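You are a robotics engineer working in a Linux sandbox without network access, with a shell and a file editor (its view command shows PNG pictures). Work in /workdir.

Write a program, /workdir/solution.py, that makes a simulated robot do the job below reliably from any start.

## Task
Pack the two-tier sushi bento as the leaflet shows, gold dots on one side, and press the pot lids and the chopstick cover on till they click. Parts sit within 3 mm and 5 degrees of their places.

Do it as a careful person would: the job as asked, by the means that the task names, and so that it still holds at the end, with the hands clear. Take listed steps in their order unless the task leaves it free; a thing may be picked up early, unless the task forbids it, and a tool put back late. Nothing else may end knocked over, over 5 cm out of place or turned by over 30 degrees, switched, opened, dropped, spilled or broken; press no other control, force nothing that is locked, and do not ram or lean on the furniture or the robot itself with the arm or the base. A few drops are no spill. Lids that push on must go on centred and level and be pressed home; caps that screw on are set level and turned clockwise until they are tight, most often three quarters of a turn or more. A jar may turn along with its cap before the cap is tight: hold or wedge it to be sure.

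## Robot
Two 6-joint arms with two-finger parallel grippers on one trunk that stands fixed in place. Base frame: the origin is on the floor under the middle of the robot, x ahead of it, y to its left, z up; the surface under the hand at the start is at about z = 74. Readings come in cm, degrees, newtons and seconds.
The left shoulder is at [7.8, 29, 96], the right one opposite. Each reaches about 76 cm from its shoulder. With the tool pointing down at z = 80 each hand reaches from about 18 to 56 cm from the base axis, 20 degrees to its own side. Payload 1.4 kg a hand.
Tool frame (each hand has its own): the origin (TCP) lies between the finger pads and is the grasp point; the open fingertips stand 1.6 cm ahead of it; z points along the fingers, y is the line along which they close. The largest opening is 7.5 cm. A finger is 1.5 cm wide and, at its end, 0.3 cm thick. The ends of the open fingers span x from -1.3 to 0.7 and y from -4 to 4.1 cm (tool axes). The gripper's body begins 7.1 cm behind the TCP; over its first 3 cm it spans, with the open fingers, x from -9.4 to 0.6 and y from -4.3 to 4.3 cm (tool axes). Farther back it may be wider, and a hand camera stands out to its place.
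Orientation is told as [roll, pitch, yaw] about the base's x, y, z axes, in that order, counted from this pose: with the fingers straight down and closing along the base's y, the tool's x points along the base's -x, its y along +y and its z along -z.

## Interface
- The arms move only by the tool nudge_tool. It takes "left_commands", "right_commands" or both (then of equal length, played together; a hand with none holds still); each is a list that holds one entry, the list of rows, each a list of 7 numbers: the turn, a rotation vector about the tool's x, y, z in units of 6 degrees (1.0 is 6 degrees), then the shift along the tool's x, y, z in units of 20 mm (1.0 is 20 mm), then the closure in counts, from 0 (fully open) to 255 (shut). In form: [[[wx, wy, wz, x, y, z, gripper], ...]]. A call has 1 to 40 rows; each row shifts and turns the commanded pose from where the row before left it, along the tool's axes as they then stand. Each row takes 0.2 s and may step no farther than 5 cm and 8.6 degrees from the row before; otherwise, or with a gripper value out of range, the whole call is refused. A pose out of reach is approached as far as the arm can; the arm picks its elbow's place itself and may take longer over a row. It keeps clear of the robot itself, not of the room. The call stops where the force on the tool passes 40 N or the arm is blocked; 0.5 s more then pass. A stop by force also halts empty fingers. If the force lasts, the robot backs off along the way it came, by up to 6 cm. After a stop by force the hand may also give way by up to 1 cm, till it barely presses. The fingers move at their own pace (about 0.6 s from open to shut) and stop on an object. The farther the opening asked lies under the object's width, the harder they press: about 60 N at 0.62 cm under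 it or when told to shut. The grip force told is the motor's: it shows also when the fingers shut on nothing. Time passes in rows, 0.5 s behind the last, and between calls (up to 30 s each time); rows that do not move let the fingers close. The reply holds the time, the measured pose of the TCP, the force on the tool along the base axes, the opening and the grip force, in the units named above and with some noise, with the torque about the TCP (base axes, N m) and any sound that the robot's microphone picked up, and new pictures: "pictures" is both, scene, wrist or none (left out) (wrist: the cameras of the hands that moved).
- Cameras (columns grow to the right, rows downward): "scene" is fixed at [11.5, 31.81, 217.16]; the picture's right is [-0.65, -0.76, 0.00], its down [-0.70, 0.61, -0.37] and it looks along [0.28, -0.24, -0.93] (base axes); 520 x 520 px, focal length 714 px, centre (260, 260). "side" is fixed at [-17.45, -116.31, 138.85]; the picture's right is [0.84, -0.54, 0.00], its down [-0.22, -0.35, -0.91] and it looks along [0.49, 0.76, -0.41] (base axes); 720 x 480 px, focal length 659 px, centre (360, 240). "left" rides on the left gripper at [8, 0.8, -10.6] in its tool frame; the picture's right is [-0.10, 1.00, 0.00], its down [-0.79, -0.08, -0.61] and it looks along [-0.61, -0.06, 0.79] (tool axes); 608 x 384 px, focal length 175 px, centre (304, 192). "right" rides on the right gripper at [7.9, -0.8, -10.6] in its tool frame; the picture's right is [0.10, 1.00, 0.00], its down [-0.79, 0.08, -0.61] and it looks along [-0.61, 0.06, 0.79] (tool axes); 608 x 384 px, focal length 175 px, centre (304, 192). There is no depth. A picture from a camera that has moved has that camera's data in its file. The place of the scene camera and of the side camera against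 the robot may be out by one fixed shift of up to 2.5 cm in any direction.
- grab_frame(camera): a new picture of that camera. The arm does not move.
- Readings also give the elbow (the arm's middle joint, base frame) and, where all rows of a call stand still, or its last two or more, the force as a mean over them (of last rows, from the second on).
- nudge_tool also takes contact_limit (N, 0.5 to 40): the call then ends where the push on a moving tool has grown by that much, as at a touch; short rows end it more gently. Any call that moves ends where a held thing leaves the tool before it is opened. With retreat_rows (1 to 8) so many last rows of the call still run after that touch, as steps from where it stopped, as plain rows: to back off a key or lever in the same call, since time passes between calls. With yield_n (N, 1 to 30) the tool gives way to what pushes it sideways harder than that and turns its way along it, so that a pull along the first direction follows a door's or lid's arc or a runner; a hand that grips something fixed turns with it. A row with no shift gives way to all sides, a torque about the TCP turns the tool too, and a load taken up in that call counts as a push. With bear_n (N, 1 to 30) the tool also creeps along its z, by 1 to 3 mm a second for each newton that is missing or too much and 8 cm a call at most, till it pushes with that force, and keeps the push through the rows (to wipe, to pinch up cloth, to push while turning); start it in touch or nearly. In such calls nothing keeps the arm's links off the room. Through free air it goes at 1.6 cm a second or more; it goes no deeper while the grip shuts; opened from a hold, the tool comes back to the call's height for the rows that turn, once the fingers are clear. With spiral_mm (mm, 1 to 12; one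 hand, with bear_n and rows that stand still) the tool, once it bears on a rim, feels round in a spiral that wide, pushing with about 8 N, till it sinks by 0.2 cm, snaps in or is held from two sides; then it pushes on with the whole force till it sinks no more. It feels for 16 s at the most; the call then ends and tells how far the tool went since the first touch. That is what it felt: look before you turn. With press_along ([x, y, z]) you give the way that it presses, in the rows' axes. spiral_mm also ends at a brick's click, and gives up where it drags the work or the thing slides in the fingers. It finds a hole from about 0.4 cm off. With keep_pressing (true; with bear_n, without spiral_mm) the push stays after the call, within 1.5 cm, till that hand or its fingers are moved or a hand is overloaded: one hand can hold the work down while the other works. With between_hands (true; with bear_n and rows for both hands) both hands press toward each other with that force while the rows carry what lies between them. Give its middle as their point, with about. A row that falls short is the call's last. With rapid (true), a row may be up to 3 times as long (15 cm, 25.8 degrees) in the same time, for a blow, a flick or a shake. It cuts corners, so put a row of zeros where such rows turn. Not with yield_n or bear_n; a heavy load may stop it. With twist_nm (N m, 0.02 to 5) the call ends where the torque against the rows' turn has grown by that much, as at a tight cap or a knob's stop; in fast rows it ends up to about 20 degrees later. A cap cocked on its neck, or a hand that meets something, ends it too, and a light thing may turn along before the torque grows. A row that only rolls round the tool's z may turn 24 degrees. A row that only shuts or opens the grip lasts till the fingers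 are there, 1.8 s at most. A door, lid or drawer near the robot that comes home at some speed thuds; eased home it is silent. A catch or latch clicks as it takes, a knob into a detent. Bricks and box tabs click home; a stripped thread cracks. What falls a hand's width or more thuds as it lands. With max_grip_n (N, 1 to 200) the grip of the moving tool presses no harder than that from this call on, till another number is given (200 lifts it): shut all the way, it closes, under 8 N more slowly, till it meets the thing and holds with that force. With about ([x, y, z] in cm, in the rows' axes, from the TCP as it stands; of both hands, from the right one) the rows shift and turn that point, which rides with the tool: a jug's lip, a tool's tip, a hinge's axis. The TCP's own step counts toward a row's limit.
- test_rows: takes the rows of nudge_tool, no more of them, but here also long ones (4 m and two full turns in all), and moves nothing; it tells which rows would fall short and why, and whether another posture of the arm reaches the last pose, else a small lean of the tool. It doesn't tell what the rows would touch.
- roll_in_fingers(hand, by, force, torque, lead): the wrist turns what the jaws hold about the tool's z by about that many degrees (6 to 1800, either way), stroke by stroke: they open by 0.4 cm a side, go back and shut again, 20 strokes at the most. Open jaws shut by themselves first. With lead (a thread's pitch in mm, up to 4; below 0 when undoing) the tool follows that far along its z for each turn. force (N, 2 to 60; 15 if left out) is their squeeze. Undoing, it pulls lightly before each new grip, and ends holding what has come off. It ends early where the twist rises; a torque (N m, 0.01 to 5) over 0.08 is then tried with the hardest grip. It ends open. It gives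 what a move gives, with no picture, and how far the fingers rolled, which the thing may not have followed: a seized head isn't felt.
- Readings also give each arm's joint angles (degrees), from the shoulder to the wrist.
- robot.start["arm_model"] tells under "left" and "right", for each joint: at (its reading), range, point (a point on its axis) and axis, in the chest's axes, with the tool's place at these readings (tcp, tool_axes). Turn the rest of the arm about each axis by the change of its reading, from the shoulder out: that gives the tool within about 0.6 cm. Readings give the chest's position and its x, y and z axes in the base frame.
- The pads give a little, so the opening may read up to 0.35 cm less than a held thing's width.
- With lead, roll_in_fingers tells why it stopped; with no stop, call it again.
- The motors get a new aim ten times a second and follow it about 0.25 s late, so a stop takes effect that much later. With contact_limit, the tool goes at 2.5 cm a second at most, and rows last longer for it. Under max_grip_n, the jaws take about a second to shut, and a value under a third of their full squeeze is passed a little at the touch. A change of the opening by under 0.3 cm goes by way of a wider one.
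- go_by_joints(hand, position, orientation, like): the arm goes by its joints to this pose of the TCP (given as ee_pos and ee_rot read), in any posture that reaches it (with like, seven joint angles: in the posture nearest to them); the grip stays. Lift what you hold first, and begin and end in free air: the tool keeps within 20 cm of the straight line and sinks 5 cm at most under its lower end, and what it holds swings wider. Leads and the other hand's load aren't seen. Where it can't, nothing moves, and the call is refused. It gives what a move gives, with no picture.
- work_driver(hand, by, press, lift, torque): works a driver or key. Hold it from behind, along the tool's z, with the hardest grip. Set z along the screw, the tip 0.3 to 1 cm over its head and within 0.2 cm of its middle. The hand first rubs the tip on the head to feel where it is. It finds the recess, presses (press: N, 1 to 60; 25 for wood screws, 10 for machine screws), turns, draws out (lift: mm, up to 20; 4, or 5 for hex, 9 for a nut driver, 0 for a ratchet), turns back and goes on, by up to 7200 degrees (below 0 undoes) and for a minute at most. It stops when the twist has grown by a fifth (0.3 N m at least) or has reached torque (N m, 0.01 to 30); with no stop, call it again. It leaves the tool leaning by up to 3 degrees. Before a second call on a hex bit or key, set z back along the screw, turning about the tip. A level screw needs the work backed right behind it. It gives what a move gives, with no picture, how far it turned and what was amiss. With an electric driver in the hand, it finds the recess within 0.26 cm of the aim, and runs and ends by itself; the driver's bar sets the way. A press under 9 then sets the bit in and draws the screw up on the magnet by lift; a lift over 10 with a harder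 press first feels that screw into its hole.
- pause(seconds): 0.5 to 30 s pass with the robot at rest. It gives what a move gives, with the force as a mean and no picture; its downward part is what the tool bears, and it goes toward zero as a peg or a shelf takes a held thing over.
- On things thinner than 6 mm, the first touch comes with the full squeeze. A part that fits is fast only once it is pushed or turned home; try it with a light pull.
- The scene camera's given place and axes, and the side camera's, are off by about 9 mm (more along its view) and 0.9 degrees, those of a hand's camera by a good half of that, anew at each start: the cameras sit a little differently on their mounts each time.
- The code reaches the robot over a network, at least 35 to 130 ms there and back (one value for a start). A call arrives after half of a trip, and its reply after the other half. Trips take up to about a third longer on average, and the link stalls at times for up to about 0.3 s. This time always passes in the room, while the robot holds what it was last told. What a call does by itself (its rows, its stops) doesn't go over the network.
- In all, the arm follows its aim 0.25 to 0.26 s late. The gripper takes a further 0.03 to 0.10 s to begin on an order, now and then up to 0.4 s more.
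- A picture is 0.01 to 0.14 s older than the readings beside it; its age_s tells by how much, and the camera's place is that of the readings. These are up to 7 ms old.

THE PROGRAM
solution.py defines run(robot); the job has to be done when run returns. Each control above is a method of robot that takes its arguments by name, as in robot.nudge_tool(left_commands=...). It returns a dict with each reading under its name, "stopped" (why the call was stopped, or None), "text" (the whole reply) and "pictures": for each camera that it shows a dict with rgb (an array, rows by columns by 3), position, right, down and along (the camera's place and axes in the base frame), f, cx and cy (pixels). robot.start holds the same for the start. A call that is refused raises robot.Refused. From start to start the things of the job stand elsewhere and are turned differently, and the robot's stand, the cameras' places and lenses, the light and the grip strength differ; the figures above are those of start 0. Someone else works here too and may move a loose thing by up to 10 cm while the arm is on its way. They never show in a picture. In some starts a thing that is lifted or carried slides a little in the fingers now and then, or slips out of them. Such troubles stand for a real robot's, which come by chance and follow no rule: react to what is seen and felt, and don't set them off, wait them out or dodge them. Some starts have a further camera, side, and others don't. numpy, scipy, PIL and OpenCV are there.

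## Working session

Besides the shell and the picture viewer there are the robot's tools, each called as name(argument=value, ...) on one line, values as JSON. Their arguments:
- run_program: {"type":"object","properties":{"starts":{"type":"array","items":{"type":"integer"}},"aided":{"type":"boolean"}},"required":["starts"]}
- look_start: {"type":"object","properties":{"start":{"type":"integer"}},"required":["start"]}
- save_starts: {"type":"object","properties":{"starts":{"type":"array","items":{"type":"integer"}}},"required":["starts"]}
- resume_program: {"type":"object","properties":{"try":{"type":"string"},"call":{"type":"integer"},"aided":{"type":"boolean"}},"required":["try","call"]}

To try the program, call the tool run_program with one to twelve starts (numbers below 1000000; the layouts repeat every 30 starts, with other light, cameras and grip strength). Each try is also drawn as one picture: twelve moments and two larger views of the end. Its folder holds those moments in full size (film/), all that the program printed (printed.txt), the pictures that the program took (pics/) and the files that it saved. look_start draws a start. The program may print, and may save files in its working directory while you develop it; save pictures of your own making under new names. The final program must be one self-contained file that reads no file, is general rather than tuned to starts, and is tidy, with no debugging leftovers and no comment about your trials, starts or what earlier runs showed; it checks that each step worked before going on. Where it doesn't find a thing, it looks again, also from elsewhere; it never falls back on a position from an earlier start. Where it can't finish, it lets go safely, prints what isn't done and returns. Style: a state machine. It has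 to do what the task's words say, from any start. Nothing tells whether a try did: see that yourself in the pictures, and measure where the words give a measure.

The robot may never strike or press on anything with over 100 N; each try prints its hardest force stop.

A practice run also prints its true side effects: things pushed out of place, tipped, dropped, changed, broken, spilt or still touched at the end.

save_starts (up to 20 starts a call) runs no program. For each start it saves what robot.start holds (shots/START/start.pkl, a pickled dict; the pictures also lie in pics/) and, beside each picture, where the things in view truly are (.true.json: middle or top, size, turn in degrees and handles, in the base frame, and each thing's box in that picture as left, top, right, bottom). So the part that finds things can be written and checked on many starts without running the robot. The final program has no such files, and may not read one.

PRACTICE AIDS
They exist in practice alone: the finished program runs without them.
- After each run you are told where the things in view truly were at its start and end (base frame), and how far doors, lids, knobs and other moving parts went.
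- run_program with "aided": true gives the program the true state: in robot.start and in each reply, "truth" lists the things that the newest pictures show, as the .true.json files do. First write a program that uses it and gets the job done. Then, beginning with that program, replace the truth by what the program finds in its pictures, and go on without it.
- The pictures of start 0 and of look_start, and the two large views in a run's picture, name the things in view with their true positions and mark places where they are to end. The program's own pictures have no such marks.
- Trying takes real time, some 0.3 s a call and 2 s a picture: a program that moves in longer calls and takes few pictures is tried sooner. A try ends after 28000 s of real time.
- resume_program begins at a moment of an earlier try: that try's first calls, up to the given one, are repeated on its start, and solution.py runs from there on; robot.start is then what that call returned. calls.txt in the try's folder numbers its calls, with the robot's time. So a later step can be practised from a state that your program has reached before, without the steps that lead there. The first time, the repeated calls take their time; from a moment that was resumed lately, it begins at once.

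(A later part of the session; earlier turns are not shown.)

```bash
cd /workdir; cat m/b_parts.py; diff bak/m_0500/h_task.py m/h_task.py | head -150
```

```text
# ---------------------------------------------------------------------------------------- parts

# An outline is a solid whose silhouette shows these colours inside, between two heights; a picture's
# edges may lie off it by about so many pixels. With facing, it shows to that side only.
Outline = namedtuple('Outline', 'solid colours low high bias facing', defaults=(-99, 99, 0.2, None))
# A patch is a piece of a part's ground plan, less a hole, that shows these colours at these
# heights (or, if not wanted, does not). Out of sight, it counts as much as its credit.
Patch = namedtuple('Patch', 'colours heights area hole wanted credit', defaults=(None, True, 0.0))
# A mark is some points that show these colours, unless the part is turned round; they face this way.
Mark = namedtuple('Mark', 'colours points facing')

WIDEST, FINGERTIP = 7.5, 1.6
# The hand's pitch, and how far it leans aside to keep clear of something as it takes a part.
SLANTS = [(pitch, 0) for pitch in (15, 5, 25, -5, 33, 40, 46, 50, -15, -25, -35)] + [(5, -7), (5, 7), (5, -12), (5, 12)]


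class Grasp(namedtuple('Grasp', 'pose width cost rough lean', defaults=(False, 0))):
    """The tool's pose in the frame of the held part, the part's width there and how unwelcome the grasp
    is. A rough one only serves to bring the part nearer."""

    def reaching(self):
        """The grasp as it is before the fingers shut and right the part."""
        return self._replace(pose=self.pose @ turn('x', self.lean))

    def basis(self, part):
        """The pose of a part that the grasp goes by: a rough one takes a leaning part as if it stood level."""
        pose, half = part.world(), part.kind.height / 2
        return upright(*(pose @ shift(z=half))[:3, 3], yaw_of(pose)) @ shift(z=-half) if self.rough else pose


def pinches(width, headings, points, cost=0.0):
    """The grasps with the fingertips 1 cm past one of the points, the first of which is the best. The
    hand's heading is across the line along which it closes."""
    return [Grasp(upright(*point, heading) @ turn('y', -pitch) @ DOWN @ shift(z=1 - FINGERTIP), width,
                  cost + 0.08 * math.dist(point, points[0]) ** 2 + ((pitch - 12) / 28) ** 2 + abs(lean), False, lean)
            for point in points for heading in headings for pitch, lean in SLANTS]


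def stretch(width, tips, pitch, cost, spin=0, swivel=0):
    """A rough grasp with the hand held low and its fingertips at this point, for the end of the arm's reach."""
    pose = shift(*tips) @ turn('y', -pitch) @ turn('z', spin) @ turn('y', swivel) @ DOWN @ shift(z=-FINGERTIP)
    return Grasp(pose, width, cost, True)


def round_grasps(width, height):
    far = [(0.5, 1.15, 52, 3), (0.4, 1.6, 55, 4)]
    return pinches(width, [0], [(0, 0, height)]) + [stretch(width, (x, 0, z), pitch, cost) for x, z, pitch, cost in far]


class Kind:
    """What a part looks like and how it is held. Its origin is the middle of its underside; period is
    the turn that leaves it as it was, 0 for a round part; squeeze is the grip force for it. The fingertips
    can drag it by the spots on its top; for a small part, their x counts away from the arm."""

    def __init__(self, name, period, blocks, outlines, patches, grasps=(), squeeze=15, mark=None, spots=()):
        self.name, self.period, self.blocks, self.outlines, self.patches = name, period, blocks, outlines, patches
        self.grasps, self.squeeze, self.mark, self.spots = sorted(grasps, key=lambda grasp: grasp.cost), squeeze, mark, spots
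        self.body = Body(blocks)
        self.hull = Body([Solid(self.body.corners)])
        self.plan = self.body.corners[ConvexHull(self.body.corners[:, :2]).vertices, :2]
        self.radius, self.height = norm(self.plan).max(), self.body.high[2]
        self.large = self.radius > 9 and np.ptp(self.plan[:, 1]) > 3
        self.turns = turn('z', np.arange(0, 360, period or 15))


def nearest_turn(period, seat, pose):
    """The seat, turned by whole periods to be as near as may be to the pose."""
    angle = yaw_of(inverse(seat) @ pose)
    return seat @ turn('z', angle - wrap(angle, period) if period else angle)


BLACK, RED, WOOD, BARE = ('black', 'glare'), ('red', 'pink'), ('table', 'bamboo', 'rice'), ('table', 'sheen')
RICE, WRAP = ('rice', 'cream', 'bamboo', 'white'), ('cream', 'rice', 'bamboo', 'carrot', 'avocado')
TIER_PLAN = rounded(rectangle(19.8, 13.3), 0.1, 8)
WALL, FLOOR, FOOT, TIER_HEIGHT = 0.25, 0.4, 0.6, 4.2
SLOT_X, CELL_X, ROW_Y = 3.25, 6.5, 2.8
PLATE_TOP, CRADLE_BED, CRADLE_Y = 1.0, 1.65, 1.15


def plain(colours, plan, heights):
    """The patches of a part of one colour."""
    return [Patch(colours, heights, plan), Patch(colours, heights, rounded(plan, 1.2), rounded(plan, 0.2), False)]


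def tier_kind(name, colours, base, slots):
    top, middle = base + TIER_HEIGHT, base + TIER_HEIGHT / 2 + 0.05
    blocks = [prism(rectangle(20, WALL, y=side * (6.75 - WALL / 2)), base, top) for side in (-1, 1)]
    blocks += [prism(rectangle(WALL, 13.5, x=side * (10 - WALL / 2)), base, top) for side in (-1, 1)]
    blocks.append(prism(rectangle(19.3, 12.8), 0, base + FLOOR))
    blocks += [prism(rectangle(0.9, 0.6, x, y), base, base + 3.2) for x in slots for y in (-6.25, 6.25)]
    side = shift(0, -6.75, middle) @ turn('x', 90)
    outlines = [Outline(prism(rounded(rectangle(19.7, 13.2), 0.1, 8), base, top - 0.08), colours, top - 0.15),
                Outline(moved(prism(circle(0.87), 0, 0.06), side), ('gold',), facing=side[:3, 2])]
    if colours is RED:
        outlines.append(Outline(prism(rounded(rectangle(19.5, 13.0), 0.15, 8), base, top), RED, high=base + 0.1, bias=1.0))
    grasps = []
    for sign in (-1, 1):
        grasps += pinches(WALL, (0, 180), [(x, sign * 6.62, top - 1) for x in (0, -2, 2, -5, 5, -7, 7)])
        grasps += pinches(WALL, (90, 270), [(sign * 9.87, y, top - 1) for y in (0, -2, 2, -4, 4)], 0.5)
    dot = Mark(('gold',), place(side, np.c_[circle(0.4, corners=8), np.zeros(8)]), side[:3, 2])
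    return Kind(name, 360, blocks, outlines, plain(colours, TIER_PLAN, (base, top)), grasps, 45, dot)


def lid_kind():
    plate = prism(TIER_PLAN, FOOT, PLATE_TOP)
    blocks = [plate, prism(rectangle(19.3, 12.8), 0, FOOT)]
    for side in (-1, 1):
        blocks.append(prism(rectangle(0.3, 4.0, x=side * 8.9), PLATE_TOP, 2.5))
        blocks += [prism(rectangle(1.4, width, side * 6.0, y), PLATE_TOP, 2.5)
                   for y, width in ((-1.85, 0.3), (0, 1.2), (1.85, 0.3))]
    grasps = pinches(4.0, [180], [(6.0, 0, 2.2)]) + pinches(0.3, (90, 270), [(8.9, 0, 2.2)], 0.5)
    return Kind('lid', 180, blocks, [Outline(plate, BLACK, PLATE_TOP - 0.1)], plain(BLACK, TIER_PLAN, (PLATE_TOP,)),
                grasps, 45)


def cover_kind():
    plan = rectangle(19, 4.7)
    body = prism(plan, 0, 1.8)
    grasps = pinches(4.7, [0], [(x, 0, 1.5) for x in (0, -2, 2, -4, 4, -6, 6)])
    outlines = [Outline(body, RED, 1.7), Outline(body, RED, high=0.1, bias=0.7)]
    return Kind('chopstick cover', 180, [body], outlines, plain(RED, plan, (0, 1.8)), grasps, 25,
                spots=[(x, y, 1.8) for y in (0, 1.3, -1.3) for x in (-8.4, 8.4)])


def divider_kind():
    plan = rectangle(12.5, 0.3)
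    body = prism(plan, 0, 3.1)
    patches = [Patch(('green',), (1.3, 2.7), plan)]
    grasps = pinches(0.3, [0], [(x, 0, 2.4) for x in (0, -2, 2, -4, 4)])
    return Kind('divider', 180, [body], [Outline(body, ('green',))], patches, grasps, 45)


def maki_kind(filling):
    outlines = [Outline(prism(circle(1.7), 2.64, 2.65), RICE), Outline(prism(circle(1.8), 0, 2.6), ('nori',), high=2.4)]
    patches = [Patch((filling,), (2.6,), circle(0.45)), Patch(RICE, (2.6,), circle(1.5), circle(0.95))]
    return Kind(filling + ' maki', 0, [prism(circle(1.8, corners=12), 0, 2.6)], outlines, patches,
                round_grasps(3.6, 1.8), 8, spots=[(x, 0, 2.6) for x in (1.3, 0.8, 0.3, -0.2)])


def roll_kind():
    section = circle(1, corners=16) * [1.68, 1.48]
    levels = [(section * scale, side * y) for side in (-1, 1) for y, scale in ((4.2, 1), (4.5, 0.8))]
    body = moved(layers(*levels), shift(z=1.5) @ turn('x', 90))
    grasps = pinches(3.4, [90], [(0, y, 1.6) for y in (0, -1.5, 1.5, -3, 3)])
    for pitch, past, cost in ((20, 0.7, 2), (33, 0.4, 3), (44, 0.12, 5), (53, -0.1, 8)):
        grasps += [stretch(3.3, (past * math.sin(pitch * DEG), y, 1.5 - past * math.cos(pitch * DEG)), pitch,
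                           cost + abs(y) / 2 + abs(swivel) / 30, spin, swivel)
                   for y in (0, -2, 2) for spin in (-90, 90) for swivel in (0, -15, 15)]
    return Kind('rice paper roll', 180, [body], [Outline(body, WRAP)], plain(WRAP, rectangle(3.0, 8.6), (1.8,)),
                grasps, 8, spots=[(x, 0, 3.0) for x in (1.6, 0.8, 0.2)])


def ball_kind():
    corners = [[-1.6, -1.5], [1.6, -1.5], [0, 1.5]]
    plan, face, band = rounded(corners, 0.9), rounded(corners, 0.65), rectangle(1.8, 2.0, y=-1.4)
    body = layers((face, 0), (plan, 0.3), (plan, 2.3), (face, 2.6))
    outlines = [Outline(body, ('rice', 'cream'), 0.5), Outline(prism(band, 2.6, 2.62), ('nori', 'black'))]
    patches = [Patch(('rice', 'cream', 'bamboo'), (2.6,), face, rounded(band, 0.2)),
               Patch(('nori', 'black', 'glare'), (2.6,), rectangle(1.4, 1.5, y=-1.3))]
    grasps = pinches(4.8, (0, 180), [(0, 0, 1.8)])
    for side in (-1, 1):
        grasps += pinches(4.65, (side * 62, side * 62 + 180), [(side * 0.35, -0.84, 1.8)], 0.5)
    return Kind('rice ball', 360, [prism(rounded(corners, 0.9, 8), 0, 2.6)], outlines, patches, grasps, 8,
                spots=[(0.3, 0, 2.6)])


def chopstick_kind():
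    plan = np.array([[-8.5, -0.3], [5.6, -0.3], [8.5, -0.13], [8.5, 0.13], [5.6, 0.3], [-8.5, 0.3]])
    grasps = [grasp for z, cost in ((0.95, 0), (1.3, 1.5))
              for grasp in pinches(0.6, (0, 180), [(x, 0, z) for x in (0, -1, 1)], cost)]
    return Kind('chopstick', 360, [prism(plan, 0, 0.6)], [Outline(prism(plan, 0.59, 0.6), WOOD)],
                plain(WOOD, plan, (0.6,)), grasps, 20)


def pot_kind(name, side, top):
    """The sauce is glossy, so that its colour is sure only from above."""
    plan = circle(1.68)
    outlines = [Outline(prism(plan, 0, 2.2), side, high=2.1), Outline(prism(circle(1.64), 2.18, 2.19), (), bias=0.4)]
    return Kind(name, 0, [prism(circle(1.68, corners=12), 0, 2.2)], outlines, plain(top, plan, (2.2,)),
                round_grasps(3.36, 1.9), spots=[(2.2, 0, 2.2)])


def pot_lid_kind():
    plan = circle(1.95)
    return Kind('pot lid', 0, [prism(circle(1.95, corners=12), 0, 1.1)], [Outline(prism(plan, 0, 1.1), ('white',), 0.5)],
                plain(('white',), plan, (1.1,)), pinches(3.9, [0], [(0, 0, 1.3)]), 25, spots=[(x, 0, 1.1) for x in (0.8, 0, -0.6)])


def leaflet_kind():
    """The leaflet leans back on a prop; only its margins are plain white."""
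    def strip(length, width, x, up, colours=('white', 'cream'), **options):
        return Patch(colours, (max(up, 0) * 0.866,), rectangle(length, width, x, up * 0.5 - 7.5), **options)

    body = Solid(np.array([[x, y, z] for x in (-21.3, 21.3) for y, z in ((-7.5, 0), (7.5, 26.5), (9, 0))]))
    patches = [strip(41, 0.5, 0, 0.8), strip(41, 0.5, 0, 29.2, credit=0.6), strip(41, 1.0, 0, -2.5, BARE, credit=0.6)]
    patches += [strip(1.5, 2.0, x, 4, wanted=False) for x in (-23, 23)]
    return Kind('leaflet', 360, [body], [], patches)


BLACK_TIER = tier_kind('black tier', BLACK, 0, (-SLOT_X, SLOT_X))
RED_TIER = tier_kind('red tier', RED, FOOT, (SLOT_X,))
LID, COVER, DIVIDER, CHOPSTICK, LEAFLET = lid_kind(), cover_kind(), divider_kind(), chopstick_kind(), leaflet_kind()
MAKI = {filling: maki_kind(filling) for filling in ('carrot', 'avocado', 'cabbage')}
ROLL, BALL, POT_LID = roll_kind(), ball_kind(), pot_lid_kind()
FOOD = *MAKI.values(), ROLL, BALL
CHILLI_POT = pot_kind('chilli pot', ('chilli',), RED + ('chilli',))
PEANUT_POT = pot_kind('peanut pot', ('gold',), ('gold',))


# ------------------------------------------------------------------------------------- the hand

# The edges of a finger as its camera sees them, with y counted outward from the gripping face.
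FINGER_BACK = np.array([[0.6, 0.26, 1.62], [0.61, 0.75, -1.19], [0.62, 2.2, -4.66]])
FINGER_FACE = np.array([[0.05, 0.02, 1.52], [-0.52, 0.04, 1.52], [-1.75, 0.02, 0.08], [-4.48, 0.21, -2.88]])


@lru_cache(maxsize=None)
def hand_body(opening):
    """The fingers, the gripper, the wrist and the camera, in the tool's frame."""
    sections = [(-0.55, 0.27, 1.6), (-2.9, 0.75, -1.2), (-6.0, 2.2, -4.7), (-8.0, 2.6, -7.0)]
    blocks = []
    for side in (-1, 1):
        levels = [(rectangle(0.6 - x, thick, (0.6 + x) / 2, side * (opening + thick) / 2), z) for x, thick, z in sections]
        blocks += [layers(*levels[:2]), layers(*levels[1:])]
    half = max(4.3, opening / 2 + 2.6)
    blocks += [box((-9.4, 0.9), (-half, half), (-10.1, -6.9)), prism(circle(3.5, -4.4, corners=6), -17, -10),
               prism(circle(6.5, -4.4, corners=6), -27, -16),
               layers((rectangle(1.6, 4.0, 8.3), -9.9), (rectangle(3.4, 4.0, 8.7), -11.3), (rectangle(11, 4.0, 4.5), -13.6))]
    return Body(blocks)
5,7c5,7
< # A step puts a part of some kind on its seat in the frame of the host, through close fits that begin at
< # some height over the seat and have so much play along its x and y. A part with a push is pressed on till it clicks.
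< Step = namedtuple('Step', 'kind host seat gates push', defaults=((), 0.0))
---
> # A step puts a part of some kind on its seat in the frame of the host, maybe through a gate: a close fit that begins
> # at some height over the seat and has so much play along its x and y. A part with a push is pressed on till it clicks.
> Step = namedtuple('Step', 'kind host seat gate push', defaults=(None, 0.0))
13c13
< SLOT, RIM, RING = [Gate(3.8, (0.3, 0)), Gate(2.85, (0, 0.09))], [Gate(FOOT, (0.1, 0.1))], [Gate(0.5, (0.15, 0.15))]
---
> SLOT, RIM, RING = Gate(2.8, (0, 0.09)), Gate(FOOT, (0.1, 0.1)), Gate(0.5, (0.15, 0.15))
22c22
<     *(Step(POT_LID, pot, shift(z=1.6), [Gate(0.6, (0.12, 0.12))], 25) for pot in (CHILLI_POT, PEANUT_POT)),
---
>     *(Step(POT_LID, pot, shift(z=1.6), Gate(0.6, (0.12, 0.12)), 25) for pot in (CHILLI_POT, PEANUT_POT)),
26,27c26,27
<     *(Step(CHOPSTICK, LID, shift(0, y, CRADLE_BED), [Gate(0.9, (0, 0.2))]) for y in (CRADLE_Y, -CRADLE_Y)),
<     Step(COVER, LID, shift(z=PLATE_TOP), [Gate(1.5, (0.15, 0.15))], 34),
---
>     *(Step(CHOPSTICK, LID, shift(0, y, CRADLE_BED), Gate(0.9, (0, 0.2))) for y in (CRADLE_Y, -CRADLE_Y)),
>     Step(COVER, LID, shift(z=PLATE_TOP), Gate(1.5, (0.15, 0.15)), 34),
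64a65
>         self.spots, self.target = [], None
80a82,83
>         if self.target and state in (State.DRAW_NEARER, State.APPROACH, State.GRASP):
>             self.space.bad_poses.append(self.target)
100,102c103,105
<     def goal(self, offset=(0, 0)):
<         """Where the present move is to leave the part."""
<         return nearest_turn(self.part.kind.period, self.seat(self.step) @ shift(*offset), self.part.world())
---
>     def goal(self, offset=np.eye(4)):
>         """Where the present move is to leave the part, or a pose that lies so from there."""
>         return nearest_turn(self.part.kind.period, self.seat(self.step) @ offset, self.part.world())
128c131
<         return aside < (0.6 if part.kind is DIVIDER else 0.45 if step.gates else within) and turned < 18 * within
---
>         return aside < (0.6 if part.kind is DIVIDER else 0.45 if step.gate else within) and turned < 18 * within
147a151,152
>         self.model.parts[:] = [dark]
>         space.find(LEAFLET, 1, [space.scene])
156c161
<         space.extent = cv2.convexHull(np.vstack(list(space.plans().values())))
---
>         space.chart()
186a192
>         self.spots, self.target = [], None
194c200,201
<                 onward = detour + min(space.best_grasp(arm, part, spot, seat, True, self.move.cost)[0] for arm in space.arms)
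---
>                 onward = detour + min(space.best_grasp(arm, part, spot, seat, True, self.move.cost + 5)[0] for arm in space.arms)
>                 self.spots += [spot] if np.isfinite(onward) else []
212a220
>         self.target = arm.side, tools[0]
222c230
<         if abs(miss(arm.pose(), tool)[1]) > 0.8:
---
>         if miss(arm.pose(), tool)[1] > 0.8:
236a245,247
>         if not part.kind.large:
>             space.look_from_above()
>             space.spot(part, 3)
247c258
<         closing = planned[:3, 1]
---
>         self.target, closing = (arm.side, planned), planned[:3, 1]
287c298
<         return miss(arm.pose(), tool)[1] < 1.0
---
>         return miss(arm.pose(), tool)[1] < 1.1
290,297c301,310
<         """Sets the part down on the free spot."""
<         space, part, (_, arm, grasp, _, spot) = self.space, self.part, self.move
<         tool = space.effort(arm, part, spot, grasp, 0.8)[1]
<         if tool is None or not self.lower_at(tool):
<             space.bad_spots.append(spot[:2, 3])
<             raise Trouble(f'the {part} meets something on its way down')
<         space.let_go(arm, None)
<         return State.LOCATE
---
>         """Sets the part down on the chosen spot or, if it meets something there, on another free one."""
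>         space, part, (_, arm, grasp, _, chosen) = self.space, self.part, self.move
>         for spot in [chosen] + self.spots:
>             tool = space.effort(arm, part, spot, grasp, 0.8)[1]
>             if tool is not None and all(math.dist(spot[:2, 3], bad) > 3 for bad in space.bad_spots):
>                 if self.lower_at(tool):
>                     space.let_go(arm, None)
>                     return State.LOCATE
>                 space.bad_spots.append(spot[:2, 3])
>         raise Trouble(f'there is no room to set the {part} down')
310c323
<     def watch(self):
---
>     def watch(self, offset=np.eye(4)):
317c330
<         return miss(self.part.world(), self.goal())
---
>         return miss(self.part.world(), self.goal(offset))
323c336
<             self.watch()
---
>             aside, above, turned = self.watch(offset)
325d337
<             aside, above, turned = miss(part.world(), self.goal(offset))
340,344c352,372
<     def enter(self, gate, offset):
<         """Lowers the held part through a close fit; where it meets an edge it is lifted and tried a little
<         aside. Gives the offset at which it went in. A large part hides its host, so it is left on the edge,
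<         where both can be seen before it is taken up again."""
<         arm, part, last = self.move.arm, self.part, gate is self.step.gates[-1]
---
>     def tip_in(self):
>         """Gets a divider inside the rim by feel, as its camera sees it end on: it is set aslant with one end on the
>         rim, and drawn along till that end drops in. Gives how far off the model then has it, along and in height."""
>         arm, part, slant = self.move.arm, self.part, shift(1.4) @ turn('y', -2)
>         if not self.align(slant, 5.0, 0.25) or arm.descend(self.goal(slant) @ inverse(part.pose), 2.6, 0.4):
>             return np.eye(4)
>         seat, start = self.seat(self.step), arm.pose()
>         levels = []
>         for travel in np.arange(0.1, 2.6, 0.3):
>             arm.stroke(shift(*-travel * seat[:3, 0]) @ start, 4)
>             levels.append(miss(part.world(), seat)[1])
>             log('  tip %.1f' % travel, (inverse(seat) @ part.world())[:3, 3], arm.reply[arm.side + '_force'])  #D
>             if levels[-1] < levels[0] - 0.25:
>                 break
>         arm.ease()
>         return shift((inverse(seat) @ part.world())[0, 3] - 0.1, 0, np.clip(levels[0] - 3.55, -0.7, 0.7))
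> 
>     def enter(self, gate):
>         """Lowers the held part through a close fit; where it meets an edge it is lifted and tried a little aside.
>         A large part hides its host, so it is left on the edge, where both can be seen before it is taken up again."""
>         arm, part = self.move.arm, self.part
346c374,375
<         nudges = [0, 0] + (nudges[:8] if self.redone[self.index] or not part.kind.large else [])
---
>         nudges = [(0, 0)] * 2 + (nudges[:8] if self.redone[self.index] or not part.kind.large else [])
>         centre, outside = np.eye(4), True
348,353c377,384
<             if self.align(offset + nudge, gate.height + (0.5 if part.kind.radius > 6 else 0.35), 0.1):
<                 tool = self.goal(offset + nudge) @ inverse(part.pose)
<                 arm.descend(tool, gate.height - (0.2 if last else 0.75), 0.3)
<                 if last:
<                     arm.descend(tool, -1.0)
<             if last and self.step.push and arm.clicks == self.clicks:
---
>             if part.kind is DIVIDER and outside:
>                 centre = self.tip_in()
>             offset = centre @ shift(*nudge)
>             if self.align(offset, gate.height + (0.5 if part.kind.radius > 6 else 0.35), 0.1):
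```

```bash
cd /workdir; cat q8.py; echo ------; cat q10.py; echo ------; cat dev.py; echo -----; cat m/d_world.py
```

```text
import sys,pickle,re,numpy as np
np.set_printoptions(suppress=True,precision=2,linewidth=200)
run=sys.argv[1]; name=sys.argv[2]; side=sys.argv[3]; a,b=int(sys.argv[4]),int(sys.argv[5])
L=pickle.load(open(f'runs/{run}/replies.pkl','rb'))
for n,args,o in L:
    if a<=o['call']<=b:
        t=o.get('truth'); t=(t['things'] if isinstance(t,dict) else t) or []
        p=np.array(o.get(side+'_ee_pos',[0,0,0])); c=[x for x in t if x['name']==name]
        c=min(c,key=lambda x:np.linalg.norm(np.array(x['centre'])-p)) if c else None
        print(o['call'],p,o.get(side+'_ee_rot'),o.get(side+'_force'),c and (c['centre'],c['yaw'],c['tilt']))
------
import sys; from fr import *
S=series('runs/'+sys.argv[1],sys.argv[2]); a,b=int(sys.argv[3]),int(sys.argv[4])
L={o['call']:o for n,_,o in pickle.load(open(f'runs/{sys.argv[1]}/replies.pkl','rb'))}
for c,w,q,f,r,aim in S:
    if a<=c<=b: print(c,len(w)-1,'t%.1f'%L[c]['clock'],'aim',w[-1],'lag',w[-1]-q,L[c][sys.argv[2]+'_joint angles'])
------


# ---- development only
import pickle, time, os
np.set_printoptions(suppress=True, linewidth=220, precision=2)
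DEV = dict(n=0, calls=0, file=None, replies=[], t0=time.time(), snap=True, truth={})
def log(*a):
    if DEV['file'] is None: DEV['file'] = open('log.txt', 'w')
    print('%4d' % DEV['calls'], *a, file=DEV['file'], flush=True)
TNAME = {'black tier': 'black bento tier', 'red tier': 'red bento tier', 'divider': 'bento divider', 'lid': 'bento lid', 'chilli pot': 'chilli sauce pot', 'peanut pot': 'peanut sauce pot'}
def true_pose(p):
    c = [t for t in DEV['truth'] if t['name'] == TNAME.get(p.kind.name, p.kind.name)]
    if not c: return None
    m = place(p.world(), np.array([[0, 0, p.kind.height / 2]]))[0]
    t = min(c, key=lambda t: norm(np.array(t['centre']) - m))
    return t, m
def compare(space, wanted):
    if not DEV['truth']: return
    e = []
    for p in wanted:
        r = true_pose(p)
        if r: e.append((p, r[1] - r[0]['centre'], wrap(yaw_of(p.world()) - r[0]['yaw'], p.kind.period or 1e-6), lean_of(p.world()), r[0]['tilt']))
    for p, d, y, l, t in e: log('    TRUTH', p, d, 'yaw %.1f lean %.1f/%d' % (y, l, t), *(['rel', d - e[1][1]] if len(e) > 1 and p is e[0][0] else []))
def snap(space, view, camera, wanted, results):
    DEV['n'] += 1
    log('  snap', DEV['n'], [str(p) for p in wanted], results)
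    compare(space, wanted)
    if not DEV['snap']: return
    s = 2; model = space.model; view.pose = camera.world()
    im = cv2.resize((255 * (np.clip(view.rgb, 0, 255) / 255) ** .8).astype(np.uint8), None, fx=s, fy=s, interpolation=cv2.INTER_CUBIC)
    for p in model.parts:
        rel = inverse(view.pose) @ p.world()
        if view.focal < 400 and norm(rel[:3, 3]) > 45: continue
        for o in p.kind.outlines or [Outline(p.kind.blocks[0], ())]:
            P, A = outline_points(view, o, rel)
            if len(P) < 3: continue
            P = P[model.visible(p, view.pose[:3, 3], place(p.world(), P))]; X = place(rel, P)
            for u in np.clip((view.pixels(X[X[:, 2] > 2]) + .5) * s - .5, -9999, 9999): cv2.circle(im, (int(u[0] * 16), int(u[1] * 16)), 8, (0, 255, 255), -1, cv2.LINE_AA, 4)
    cv2.putText(im, '%d c%d %s %s' % (DEV['n'], DEV['calls'], [str(p) for p in wanted], results), (4, 24), 0, .8, (255, 255, 0), 2)
    cv2.imwrite('s%03d.jpg' % DEV['n'], im[..., ::-1], [cv2.IMWRITE_JPEG_QUALITY, 82])
class Recorder:
    def __init__(s, robot): s.robot = robot; s.Refused = robot.Refused; s.start = robot.start; s.keep('start', {}, robot.start)
    def keep(s, name, args, o):
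        o['call'] = DEV['calls']
        for p in (o.get('pictures') or {}).values(): p['call'] = DEV['calls']
        DEV['replies'].append((name, args, dict(o, pictures={c: dict(p, rgb=None) for c, p in (o.get('pictures') or {}).items()})))
        if o.get('truth'): DEV['truth'] = o['truth']['things'] if isinstance(o['truth'], dict) else o['truth']
        extra = [l for l in o['text'].split('\n') if l.split(':')[0] not in o and 'joints allow' not in l and 'pics/' not in l and 'picture' not in l[:30]] if name != 'start' else []
        odd = {k: v for k, v in o.items() if k not in s.start and k not in ('truth', 'taken', 'call', 'stops so far') and 'mean force' not in k and 'joints allow' not in k}
        if extra or o['stopped'] or odd: log('REPLY', o['stopped'], extra, odd)
    def __getattr__(s, name):
        def call(**args):
            DEV['calls'] += 1; o = getattr(s.robot, name)(**args); s.keep(name, args, o); return o
        return call
import sys, types, traceback, io
ALL_KINDS = {k.name: k for k in [BLACK_TIER, RED_TIER, LID, COVER, DIVIDER, CHOPSTICK, LEAFLET, ROLL, BALL, CHILLI_POT, PEANUT_POT, POT_LID, *MAKI.values()]}
class Keeper(pickle.Pickler):
    def persistent_id(s, o):
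        if isinstance(o, Kind): return 'K' + o.name
        if isinstance(o, Recorder): return 'R'
        if isinstance(o, type) and globals().get(o.__name__) is o and o.__module__ == Part.__module__: return 'C' + o.__name__
class Loader(pickle.Unpickler):
    def persistent_load(s, i): return ALL_KINDS[i[1:]] if i[0] == 'K' else DEV['robot'] if i == 'R' else globals()[i[1:]]
View.__getstate__ = lambda s: dict(s.__dict__, maps={})
Workspace.__getstate__ = lambda s: dict(s.__dict__, recent=[], scene=None)
Arm.__getstate__ = lambda s: dict(s.__dict__, reply=dict(s.reply, pictures=None))
def checkpoint(job, state):
    log('STATE', state.name, len(job.placed), job.part, 'real %.0f' % (time.time() - DEV['t0']))
    if state.name != 'SURVEY':
        with open('k%04d_%s.pkl' % (DEV['calls'], state.name), 'wb') as f: Keeper(f).dump((job, state.name, DEV['calls']))
    return hook(job, state) if 'hook' in globals() else state
DEV['events'] = []; DEV['parts'] = []
def coded(o):
    if isinstance(o, Part): return ('P', [n for n in o.model.nodes if isinstance(n, Part)].index(o))
    if isinstance(o, Arm): return ('A', o.side)
    if isinstance(o, Kind): return ('K', o.name)
    if isinstance(o, (Hit, Grasp)): return (type(o).__name__, tuple(o))
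    if isinstance(o, dict): return ('pic' if 'rgb' in o else 'reply', o['call'])
    if isinstance(o, (list, tuple)): return ('L', [coded(x) for x in o])
    return ('V', o)
def recorded(name):
    f = getattr(Workspace, name)
    def g(s, *a):
        if name != 'drop' or sys._getframe(1).f_code.co_name != 'let_go': DEV['events'].append((DEV['calls'], name, [coded(x) for x in a]))
        return f(s, *a)
    setattr(Workspace, name, g)
for name in ('observe', 'learn', 'add', 'register', 'lose', 'take_hold', 'let_go', 'drop'): recorded(name)
_run = run
def run(robot):
    DEV['robot'] = rec = Recorder(robot)
    try:
        if 'RESUME' in globals():
            job, name, DEV['calls'] = Loader(open(RESUME, 'rb')).load()
            job.space.scene = View(dict(rgb=np.zeros((520, 520, 3)), f=700, cx=260, cy=260), 1, np.eye(4))
            job.run(State[name])
        else: _run(rec)
    except Exception:
        log(traceback.format_exc()); print('CRASH', traceback.format_exc()[-200:])
    finally:
        log('real time', time.time() - DEV['t0'], 'cpu', time.process_time())
        if DEV['snap'] is True: pickle.dump(DEV['replies'], open('replies.pkl', 'wb')); pickle.dump(DEV['events'], open('events.pkl', 'wb'))
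-----


# ------------------------------------------------------------------------------ the world model

def frame(node):
    return node.world() if node else np.eye(4)


class Node:
    """Something with an uncertain pose in the frame of its parent."""

    def __init__(self, model, parent, pose, sigma):
        self.model, self.parent, self.pose = model, parent, pose
        self.span = model.add(self, sigma)

    def world(self):
        return frame(self.parent) @ self.pose

    def jacobian(self):
        """The step, in the world's axes, that each unknown of the model gives this node."""
        result = self.parent.jacobian() if self.parent else np.zeros((6, len(self.model.covariance)))
        result[:, self.span] += self.own_jacobian()
        return result

    def own_jacobian(self):
        return adjoint(self.world())

    def correct(self, change):
        self.pose = self.pose @ pose_of(change)

    def put(self, parent, pose, sigma):
        """Forgets what was known, and takes this pose in the world, fixed to this parent."""
        self.parent = parent
        self.pose = inverse(frame(parent)) @ pose
        self.model.forget(self.span, sigma)


class Part(Node):
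    def __init__(self, model, kind, pose, sigma):
        super().__init__(model, None, pose, sigma)
        self.kind, self.facing = kind, 0.0
        model.parts.append(self)

    def __str__(self):
        return self.kind.name

    def base(self):
        """The lowest part of the stack that it belongs to."""
        return self.parent.base() if isinstance(self.parent, Part) else self

    def family(self):
        """The part with all that rides on it."""
        return [self] + [each for part in self.model.parts if part.parent is self for each in part.family()]

    def spin(self, degrees):
        """Turns its own axes about their z."""
        self.pose = self.pose @ turn('z', degrees)
        change, covariance = adjoint(turn('z', -degrees)), self.model.covariance
        covariance[self.span] = change @ covariance[self.span]
        covariance[:, self.span] = covariance[:, self.span] @ change.T


class Tool(Node):
    """A hand's true pose. Its joints are off by a fixed amount, by sag and by their play, yet the
    fingertips are read nearly right in the middle of the arm's range."""

    OFFSET = [0.1, 1, 1, 3.5, 3, 5]
    SAG = [0.4, 0.4, 0.4, 0.4]
    PLAY = [0.3, 0.15, 0.15, 0.2, 0.2, 0.3]

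    def __init__(self, model, foot):
        stand = Node(model, None, shift(*foot, SHOULDER_HEIGHT), spread(1.5, 0.7, 0.8, 1.2))
        super().__init__(model, stand, np.eye(4), self.OFFSET + self.SAG + self.PLAY)
        self.foot, self.errors = foot, np.zeros(self.span.stop - self.span.start)
        self.reading = self.angles = self.twists = None
        self.read(shift(foot[0] + 35, foot[1], TABLE + 6) @ DOWN)
        model.absorb(self, None, Fit(np.zeros(6), np.diag([10.0] * 3 + [0.0] * 3), 0, 0))

    def mixing(self, q):
        """How the errors add up at the joints."""
        forearm, hand = np.sin(np.cumsum(q[1:4])[1:] * DEG)
        levers = [np.sin(q[1] * DEG) + forearm - 1.4, 2 * (forearm - 0.9), 2 * hand, 2 * np.sin(q[4] * DEG)]
        return np.c_[np.eye(6), np.eye(6)[:, 1:5] * levers, np.eye(6)]

    def read(self, pose):
        """Takes a new reading; the joints that have moved lie anywhere in their play again."""
        angles = backward(self.foot, pose)
        travel = np.full(6, 99.0) if self.angles is None else np.abs(angles - self.angles)
        kept = np.exp(-travel / 1.0 - travel.max() / 10)
        self.errors[-6:] *= kept
        self.model.fade(slice(self.span.stop - 6, self.span.stop), kept, self.PLAY)
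        self.reading, self.angles = pose, angles
        self.correct(0.0)

    def correct(self, change):
        self.errors += change
        true, twists = forward((0, 0), self.angles + self.mixing(self.angles) @ self.errors)
        lower = shift(z=-SHOULDER_HEIGHT)
        self.pose = lower @ true @ inverse(forward(self.foot, self.angles)[0]) @ self.reading
        self.twists = adjoint(lower) @ twists @ self.mixing(self.angles) * DEG

    def own_jacobian(self):
        return adjoint(self.parent.world()) @ self.twists

    def angles_for(self, poses):
        """About what the joints read with the tool truly at these poses."""
        return backward((0, 0), shift(z=SHOULDER_HEIGHT) @ inverse(self.parent.world()) @ poses) - self.errors[:6]

    def reading_for(self, pose):
        angles = self.angles_for(pose)
        return forward(self.foot, angles - self.mixing(angles)[:, 6:] @ self.errors[6:])[0]

    def pose_at(self, angles):
        true = forward((0, 0), angles + self.mixing(angles) @ self.errors)[0]
        return self.parent.world() @ shift(z=-SHOULDER_HEIGHT) @ true


class Model:
    """All nodes with their joint covariance: a Kalman filter over poses."""

    def __init__(self):
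        self.nodes, self.parts = [], []
        self.covariance = np.zeros((0, 0))

    def add(self, node, sigma):
        span = slice(len(self.covariance), len(self.covariance) + len(sigma))
        self.covariance = np.pad(self.covariance, (0, len(sigma)))
        self.nodes.append(node)
        self.forget(span, sigma)
        return span

    def fade(self, span, kept, sigma):
        self.covariance[span] *= kept[:, None]
        self.covariance[:, span] *= kept
        self.covariance[span, span] += np.diag((1 - kept ** 2) * np.square(sigma))

    def forget(self, span, sigma):
        self.fade(span, np.zeros(len(sigma)), sigma)

    def hand_over(self, node, parent):
        """Fixes a node to another parent, keeping what is known of its pose."""
        pose, jacobian, _ = self.relation(node, parent)
        self.covariance[node.span] = jacobian @ self.covariance
        self.covariance[:, node.span] = self.covariance @ jacobian.T
        node.parent, node.pose = parent, pose

    def loosen(self, node, sigma):
        self.covariance[node.span, node.span] += np.diag(np.square(sigma))

    def relation(self, node, other):
        """The node's pose in the other's frame, its jacobian in the node's axes and its covariance."""
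        pose = node.world()
        jacobian = adjoint(inverse(pose)) @ (node.jacobian() - (other.jacobian() if other else 0))
        return inverse(frame(other)) @ pose, jacobian, jacobian @ self.covariance @ jacobian.T + 1e-9 * np.eye(6)

    def absorb(self, node, other, fit):
        """Corrects all nodes by a fit of this node in the other's frame."""
        relative, jacobian, prior = self.relation(node, other)
        gain = self.covariance @ jacobian.T @ np.linalg.inv(prior)
        target = relative @ pose_of(fit.step)
        for _ in range(2):
            change = gain @ step_of(inverse(node.world()) @ frame(other) @ target)
            for each in self.nodes:
                if change[each.span].any():
                    each.correct(change[each.span])
        self.covariance -= gain @ (prior - np.linalg.inv(np.linalg.inv(prior) + fit.information)) @ gain.T
        self.covariance = (self.covariance + self.covariance.T) / 2

    def visible(self, part, eye, points, poses=None):
        """Which points of a part's outline can be told from the eye: no part is in front of them,
        and no large one of the same colours behind. poses holds parts that are taken to lie elsewhere."""
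        free = np.ones(len(points), bool)
        middle, rays = points.mean(0), (points - eye) / norm(points - eye)[:, None]
        size, sight = norm(points - middle).max(), (middle - eye) / norm(middle - eye)
        for other in self.parts:
            pose = poses[other] if poses and other in poses else other.world()
            if other is part or norm(np.cross(pose[:3, 3] - eye, sight)) > size + other.kind.radius + other.kind.height:
                continue
            alike = (part.kind.large and other.kind.large and other.parent is None and other.family() == [other]
                     and other.kind.patches[0].colours == part.kind.patches[0].colours)
            local = place(inverse(pose), np.vstack([eye, points + rays * (30 if alike else -0.4)]))
            for block in other.kind.blocks:
                free &= ~block.hides(local[0], local[1:], 0.12)
        return free

    def fit(self, view, camera, part, members, start, reaches):
        """Fits the outlines of some parts that move as one with this part."""
        relative, _, prior = self.relation(part, camera)
        view.pose = camera.world()
        inner = {each: inverse(part.world()) @ each.world() for each in members + part.family()}

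        def contours(pose):
            poses = {each: view.pose @ pose @ inner[each] for each in inner}
            for member in members:
                for outline in member.kind.outlines:
                    points, along = outline_points(view, outline, pose @ inner[member])
                    if len(points) > 2:
                        free = self.visible(member, view.pose[:3, 3], place(poses[member], points), poses)
                        if free.any():
                            yield outline, place(inner[member], points[free]), along[free] @ inner[member][:3, :3].T

        return fit_outlines(view, contours, relative, prior, start, reaches)

    def lay_flat(self, part, host, seat):
        """Takes it as known that a part rests level at the height of this seat."""
        step = step_of(inverse(part.world()) @ nearest_turn(0, frame(host) @ seat, part.world()))
        information = np.diag([0, 0, 0.03 ** -2, (0.5 * DEG) ** -2, (0.5 * DEG) ** -2, 0])
        prior = self.relation(part, host)[2]
        step = np.linalg.solve(np.linalg.inv(prior) + information, information @ step)
        self.absorb(part, host, Fit(step, information, 0, 0))


# ------------------------------------------------------------------------------------ the hands

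def finger_edges(width):
    """Points on the edges of both fingers in the tool's frame, and the way along them."""
    points, along = [], []
    for side in (-1, 1):
        for line, sense in ((FINGER_BACK, -side), (FINGER_FACE, side)):
            line = (line + [0, width / 2, 0]) * [1, side, 1]
            for a, b in zip(line, line[1:]):
                count = max(3, int(norm(b - a) / 0.15))
                points += [a + (b - a) * (k + 0.5) / count for k in range(count)]
                along += [(b - a) * sense] * count
    return np.array(points), np.array(along)


def hide_gripper(view, tool, width):
    """Marks the gripper in a hand camera's view; tool is the tool's pose in the camera's frame."""
    mirror = -np.sign(inverse(tool)[1, 3])
    for side in (-1, 1):
        finger = np.vstack([FINGER_BACK, FINGER_FACE, [[0.6, 2.6, -7], [-7, 0.4, -5.5], [-7, 2.6, -7]]])
        for piece in ([0, 1, 3, 4, 5], [1, 2, 5, 6, 7, 8, 9]):
            view.cover(place(tool, (finger[piece] + [0, width / 2, 0]) * [1, side, 1]), 2)
    view.cover(place(tool, np.array([[0.7, mirror * (y - width / 2), z] for y in (-2.6, 3.6) for z in (-5.6, -8)])), 2)
    view.cover(place(tool, np.array([[0.7, y, z] for y in (-4.6, 4.6) for z in (-6.9, -13)])), 2)


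def fit_fingers(model, pictures, gain, camera, width):
    """Finds a hand camera's mount from the fingers, which stay sharp in the mean of its pictures."""
    view = View(dict(pictures[0], rgb=np.mean([picture['rgb'] for picture in pictures], 0)), gain, camera.world())
    light = np.log(cv2.GaussianBlur(view.rgb.mean(2), (0, 0), 1.2) + 15)
    view.maps['finger',] = np.clip((cv2.dilate(light, np.ones((9, 9), np.uint8)) - light) * 5, 0, 1)
    relative, _, prior = model.relation(camera.parent, camera)
    points, along = finger_edges(width)
    seen = place(relative, points[::3])
    normals = np.cross(seen, along[::3] @ relative[:3, :3].T)[:, :2]
    normals *= 3 / norm(normals)[:, None]
    shifts = np.mgrid[-1.2:1.21:0.12, -1.2:1.21:0.12, -2.2:2.21:0.2].reshape(3, -1).T
    pixels = view.pixels(seen + shifts[:, None])
    contrast = np.clip(sample(light, pixels + normals) - sample(light, pixels - normals), -0.3, 0.3).mean(1)
    start = np.r_[shifts[contrast.argmax()] @ relative[:3, :3], 0, 0, 0]
    fit = fit_outlines(view, lambda pose: [(Outline(None, ('finger',)), points, along)], relative, prior, start, (4, 3, 2, 2))
    if fit.share > 0.5:
        model.absorb(camera.parent, camera, fit)
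    return fit.share > 0.5
```

```bash
cd /workdir; ls runs | grep -E '^02[6-9]|^030' | tr '\n' ' '; echo; for r in 028_start16 028_start18; do echo == $r; grep -E "STATE|TRUTH divider|move divider|in hand|seated" runs/$r/log.txt | awk '$1<150' | cut -c1-150 | head -48; done
```

```text
026_start1 026_start13 026_start18 026_start2 027_start1 027_start13 027_start15 027_start21 027_start9 028_start0 028_start1 028_start11 028_start13 028_start15 028_start16 028_start17 028_start18 028_start2 028_start4 028_start6 028_start9 029_start0 029_start11 029_start12 029_start16 029_start17 029_start18 029_start21 029_start25 029_start27 029_start29 029_start6 029_start9 030_start1 030_start16 030_start18 030_start22 030_start27 030_start5 
== 028_start16
   0 STATE SURVEY 20 None real 0
  46 STATE CHOOSE 20 None real 109
  46 STATE LOCATE 20 divider real 109
  49     TRUTH divider [-0.33  0.16  0.03] yaw 0.7 lean 4.7/0
  49 STATE PLAN 20 divider real 119
  49 move divider right 5.7 black tier [ -4.33   0.     2.9    0.   -32.83   0.  ]
  49 STATE APPROACH 20 divider real 119
  53     TRUTH divider [-0.32  0.14  0.07] yaw 1.0 lean 3.8/0
  61     TRUTH divider [-0.2   0.12  0.09] yaw 0.9 lean 3.1/0
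  67 STATE GRASP 20 divider real 146
  68     TRUTH divider [-0.18  0.12  0.09] yaw 1.0 lean 2.6/0
  74     TRUTH divider [ 0.01  0.12 -0.08] yaw 0.9 lean 2.7/3
  74 in hand [-0.1  -0.05 -0.23 -0.27  0.19  0.54]
  74 STATE CARRY 20 divider real 155
  76 STATE SET_DOWN 20 divider real 164
  77     TRUTH divider [-0.04 -0.09  0.08] yaw 0.7 lean 0.6/1 rel [ 0.02 -0.09  0.09]
  83     TRUTH divider [-0.02 -0.06  0.05] yaw 0.6 lean 0.5/1 rel [ 0.03 -0.07  0.06]
  93     TRUTH divider [ 0.03 -0.14  0.08] yaw 0.7 lean 0.9/2 rel [ 0.03 -0.11  0.09]
  93   seated? [0. 0.] [ 0.43 -0.09  3.65  0.08 -1.   -0.17] 0
  96     TRUTH divider [-0.01 -0.13  0.09] yaw 0.7 lean 0.9/2 rel [-0.01 -0.11  0.1 ]
  99     TRUTH divider [ 0.05 -0.16  0.02] yaw 0.7 lean 0.2/1 rel [ 0.04 -0.15  0.03]
 104     TRUTH divider [ 0.03 -0.1   0.08] yaw 0.8 lean 0.1/1 rel [ 0.03 -0.09  0.09]
 104   seated? [0. 0.] [-0.09 -0.03  3.05 -0.07 -0.2  -0.04] 0
 105     TRUTH divider [ 0.03 -0.1   0.08] yaw 0.8 lean 0.1/1 rel [ 0.03 -0.08  0.09]
 117     TRUTH divider [ 0.08 -0.05 -0.03] yaw 0.7 lean 0.2/1 rel [ 0.08 -0.03 -0.02]
 117   seated? [0. 0.] [ 0.06  0.02  0.14  0.1  -0.07 -0.24] 0
 117 STATE RELEASE 20 divider real 248
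 122 STATE CHECK 20 divider real 259
 124     TRUTH divider [0.07 0.04 0.15] yaw -0.7 lean 4.3/0
 124     TRUTH divider [0.18 0.05 0.03] yaw -0.8 lean 1.1/0 rel [0.16 0.04 0.04]
 124 STATE CHOOSE 20 divider real 265
 124 STATE LOCATE 20 divider real 265
 127     TRUTH divider [-0.28 -0.24  0.02] yaw 0.7 lean 3.1/0
 127 STATE PLAN 20 divider real 279
 127 move divider right 3.4 black tier [ -4.25   0.     2.94   0.   -24.87   0.  ]
 127 STATE APPROACH 20 divider real 279
 131     TRUTH divider [-0.28 -0.18  0.03] yaw 0.6 lean 2.0/0
 136     TRUTH divider [-0.27 -0.18  0.03] yaw 0.7 lean 1.8/0
 143 STATE GRASP 20 divider real 317
 144     TRUTH divider [-0.27 -0.13  0.03] yaw 0.7 lean 1.3/0
== 028_start18
   0 STATE SURVEY 20 None real 0
  46 STATE CHOOSE 20 None real 130
  46 STATE LOCATE 20 divider real 130
  49     TRUTH divider [-0.14  0.15  0.01] yaw 0.3 lean 5.3/0
  49 STATE PLAN 20 divider real 144
  49 move divider right 6.4 black tier [ -4.33   0.     2.9    0.   -32.83   0.  ]
  49 STATE APPROACH 20 divider real 144
  53     TRUTH divider [-0.21  0.36 -0.  ] yaw 0.4 lean 1.9/0
  60     TRUTH divider [-0.16  0.41 -0.  ] yaw 0.3 lean 1.7/0
  66 STATE GRASP 20 divider real 179
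  67     TRUTH divider [-0.73  0.86 -0.26] yaw 5.9 lean 8.9/9
  74     TRUTH divider [-0.14  0.85 -0.27] yaw -0.1 lean 9.1/9
  74 in hand [-0.11  0.12  0.05 -0.08  0.09  0.  ]
  74 STATE CARRY 20 divider real 201
  76 STATE SET_DOWN 20 divider real 212
  77     TRUTH divider [ 0.79 -0.03 -0.51] yaw 0.1 lean 0.3/0 rel [ 0.84  0.12 -0.53]
  89     TRUTH divider [ 0.81 -0.   -0.51] yaw 0.2 lean 0.7/0 rel [ 0.86  0.13 -0.52]
  97     TRUTH divider [ 0.78 -0.05 -0.42] yaw 0.5 lean 1.0/2 rel [ 0.82  0.07 -0.42]
  97   seated? [0. 0.] [ 0.38  0.13  3.53  0.28 -0.98  0.08] 0
 100     TRUTH divider [ 0.76 -0.06 -0.46] yaw 0.5 lean 0.9/2 rel [ 0.81  0.06 -0.47]
 107     TRUTH divider [ 0.74 -0.08 -0.43] yaw 0.6 lean 0.2/0 rel [ 0.79  0.05 -0.44]
 115     TRUTH divider [ 0.8  -0.01 -0.42] yaw 0.6 lean 1.1/2 rel [ 0.85  0.11 -0.43]
 115   seated? [0. 0.] [ 0.3   0.09  3.53  0.46 -1.04  0.06] 0
 118     TRUTH divider [ 0.77 -0.02 -0.37] yaw 0.4 lean 1.5/2 rel [ 0.83  0.1  -0.37]
 120     TRUTH divider [ 0.78 -0.09 -0.48] yaw 0.4 lean 0.2/1 rel [ 0.83  0.04 -0.49]
 129     TRUTH divider [ 0.72 -0.07 -0.48] yaw -0.4 lean 0.5/1 rel [ 0.78  0.04 -0.49]
 129   seated? [0.3 0. ] [ 0.51  0.11  3.47  0.22 -0.42  0.1 ] 0
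 131     TRUTH divider [ 0.76 -0.02 -0.43] yaw -0.3 lean 1.0/2 rel [ 0.82  0.11 -0.44]
 136     TRUTH divider [ 0.77  0.01 -0.44] yaw 0.3 lean 0.2/1 rel [ 0.84  0.12 -0.45]
 145     TRUTH divider [ 0.75 -0.02 -0.42] yaw -0.4 lean 0.8/1 rel [ 0.81  0.07 -0.42]
 145   seated? [-0.3  0. ] [ 0.05  0.22  3.53 -0.08 -0.84  0.09] 0
 148     TRUTH divider [ 0.73  0.01 -0.43] yaw -0.3 lean 0.9/1 rel [ 0.79  0.11 -0.44]
```

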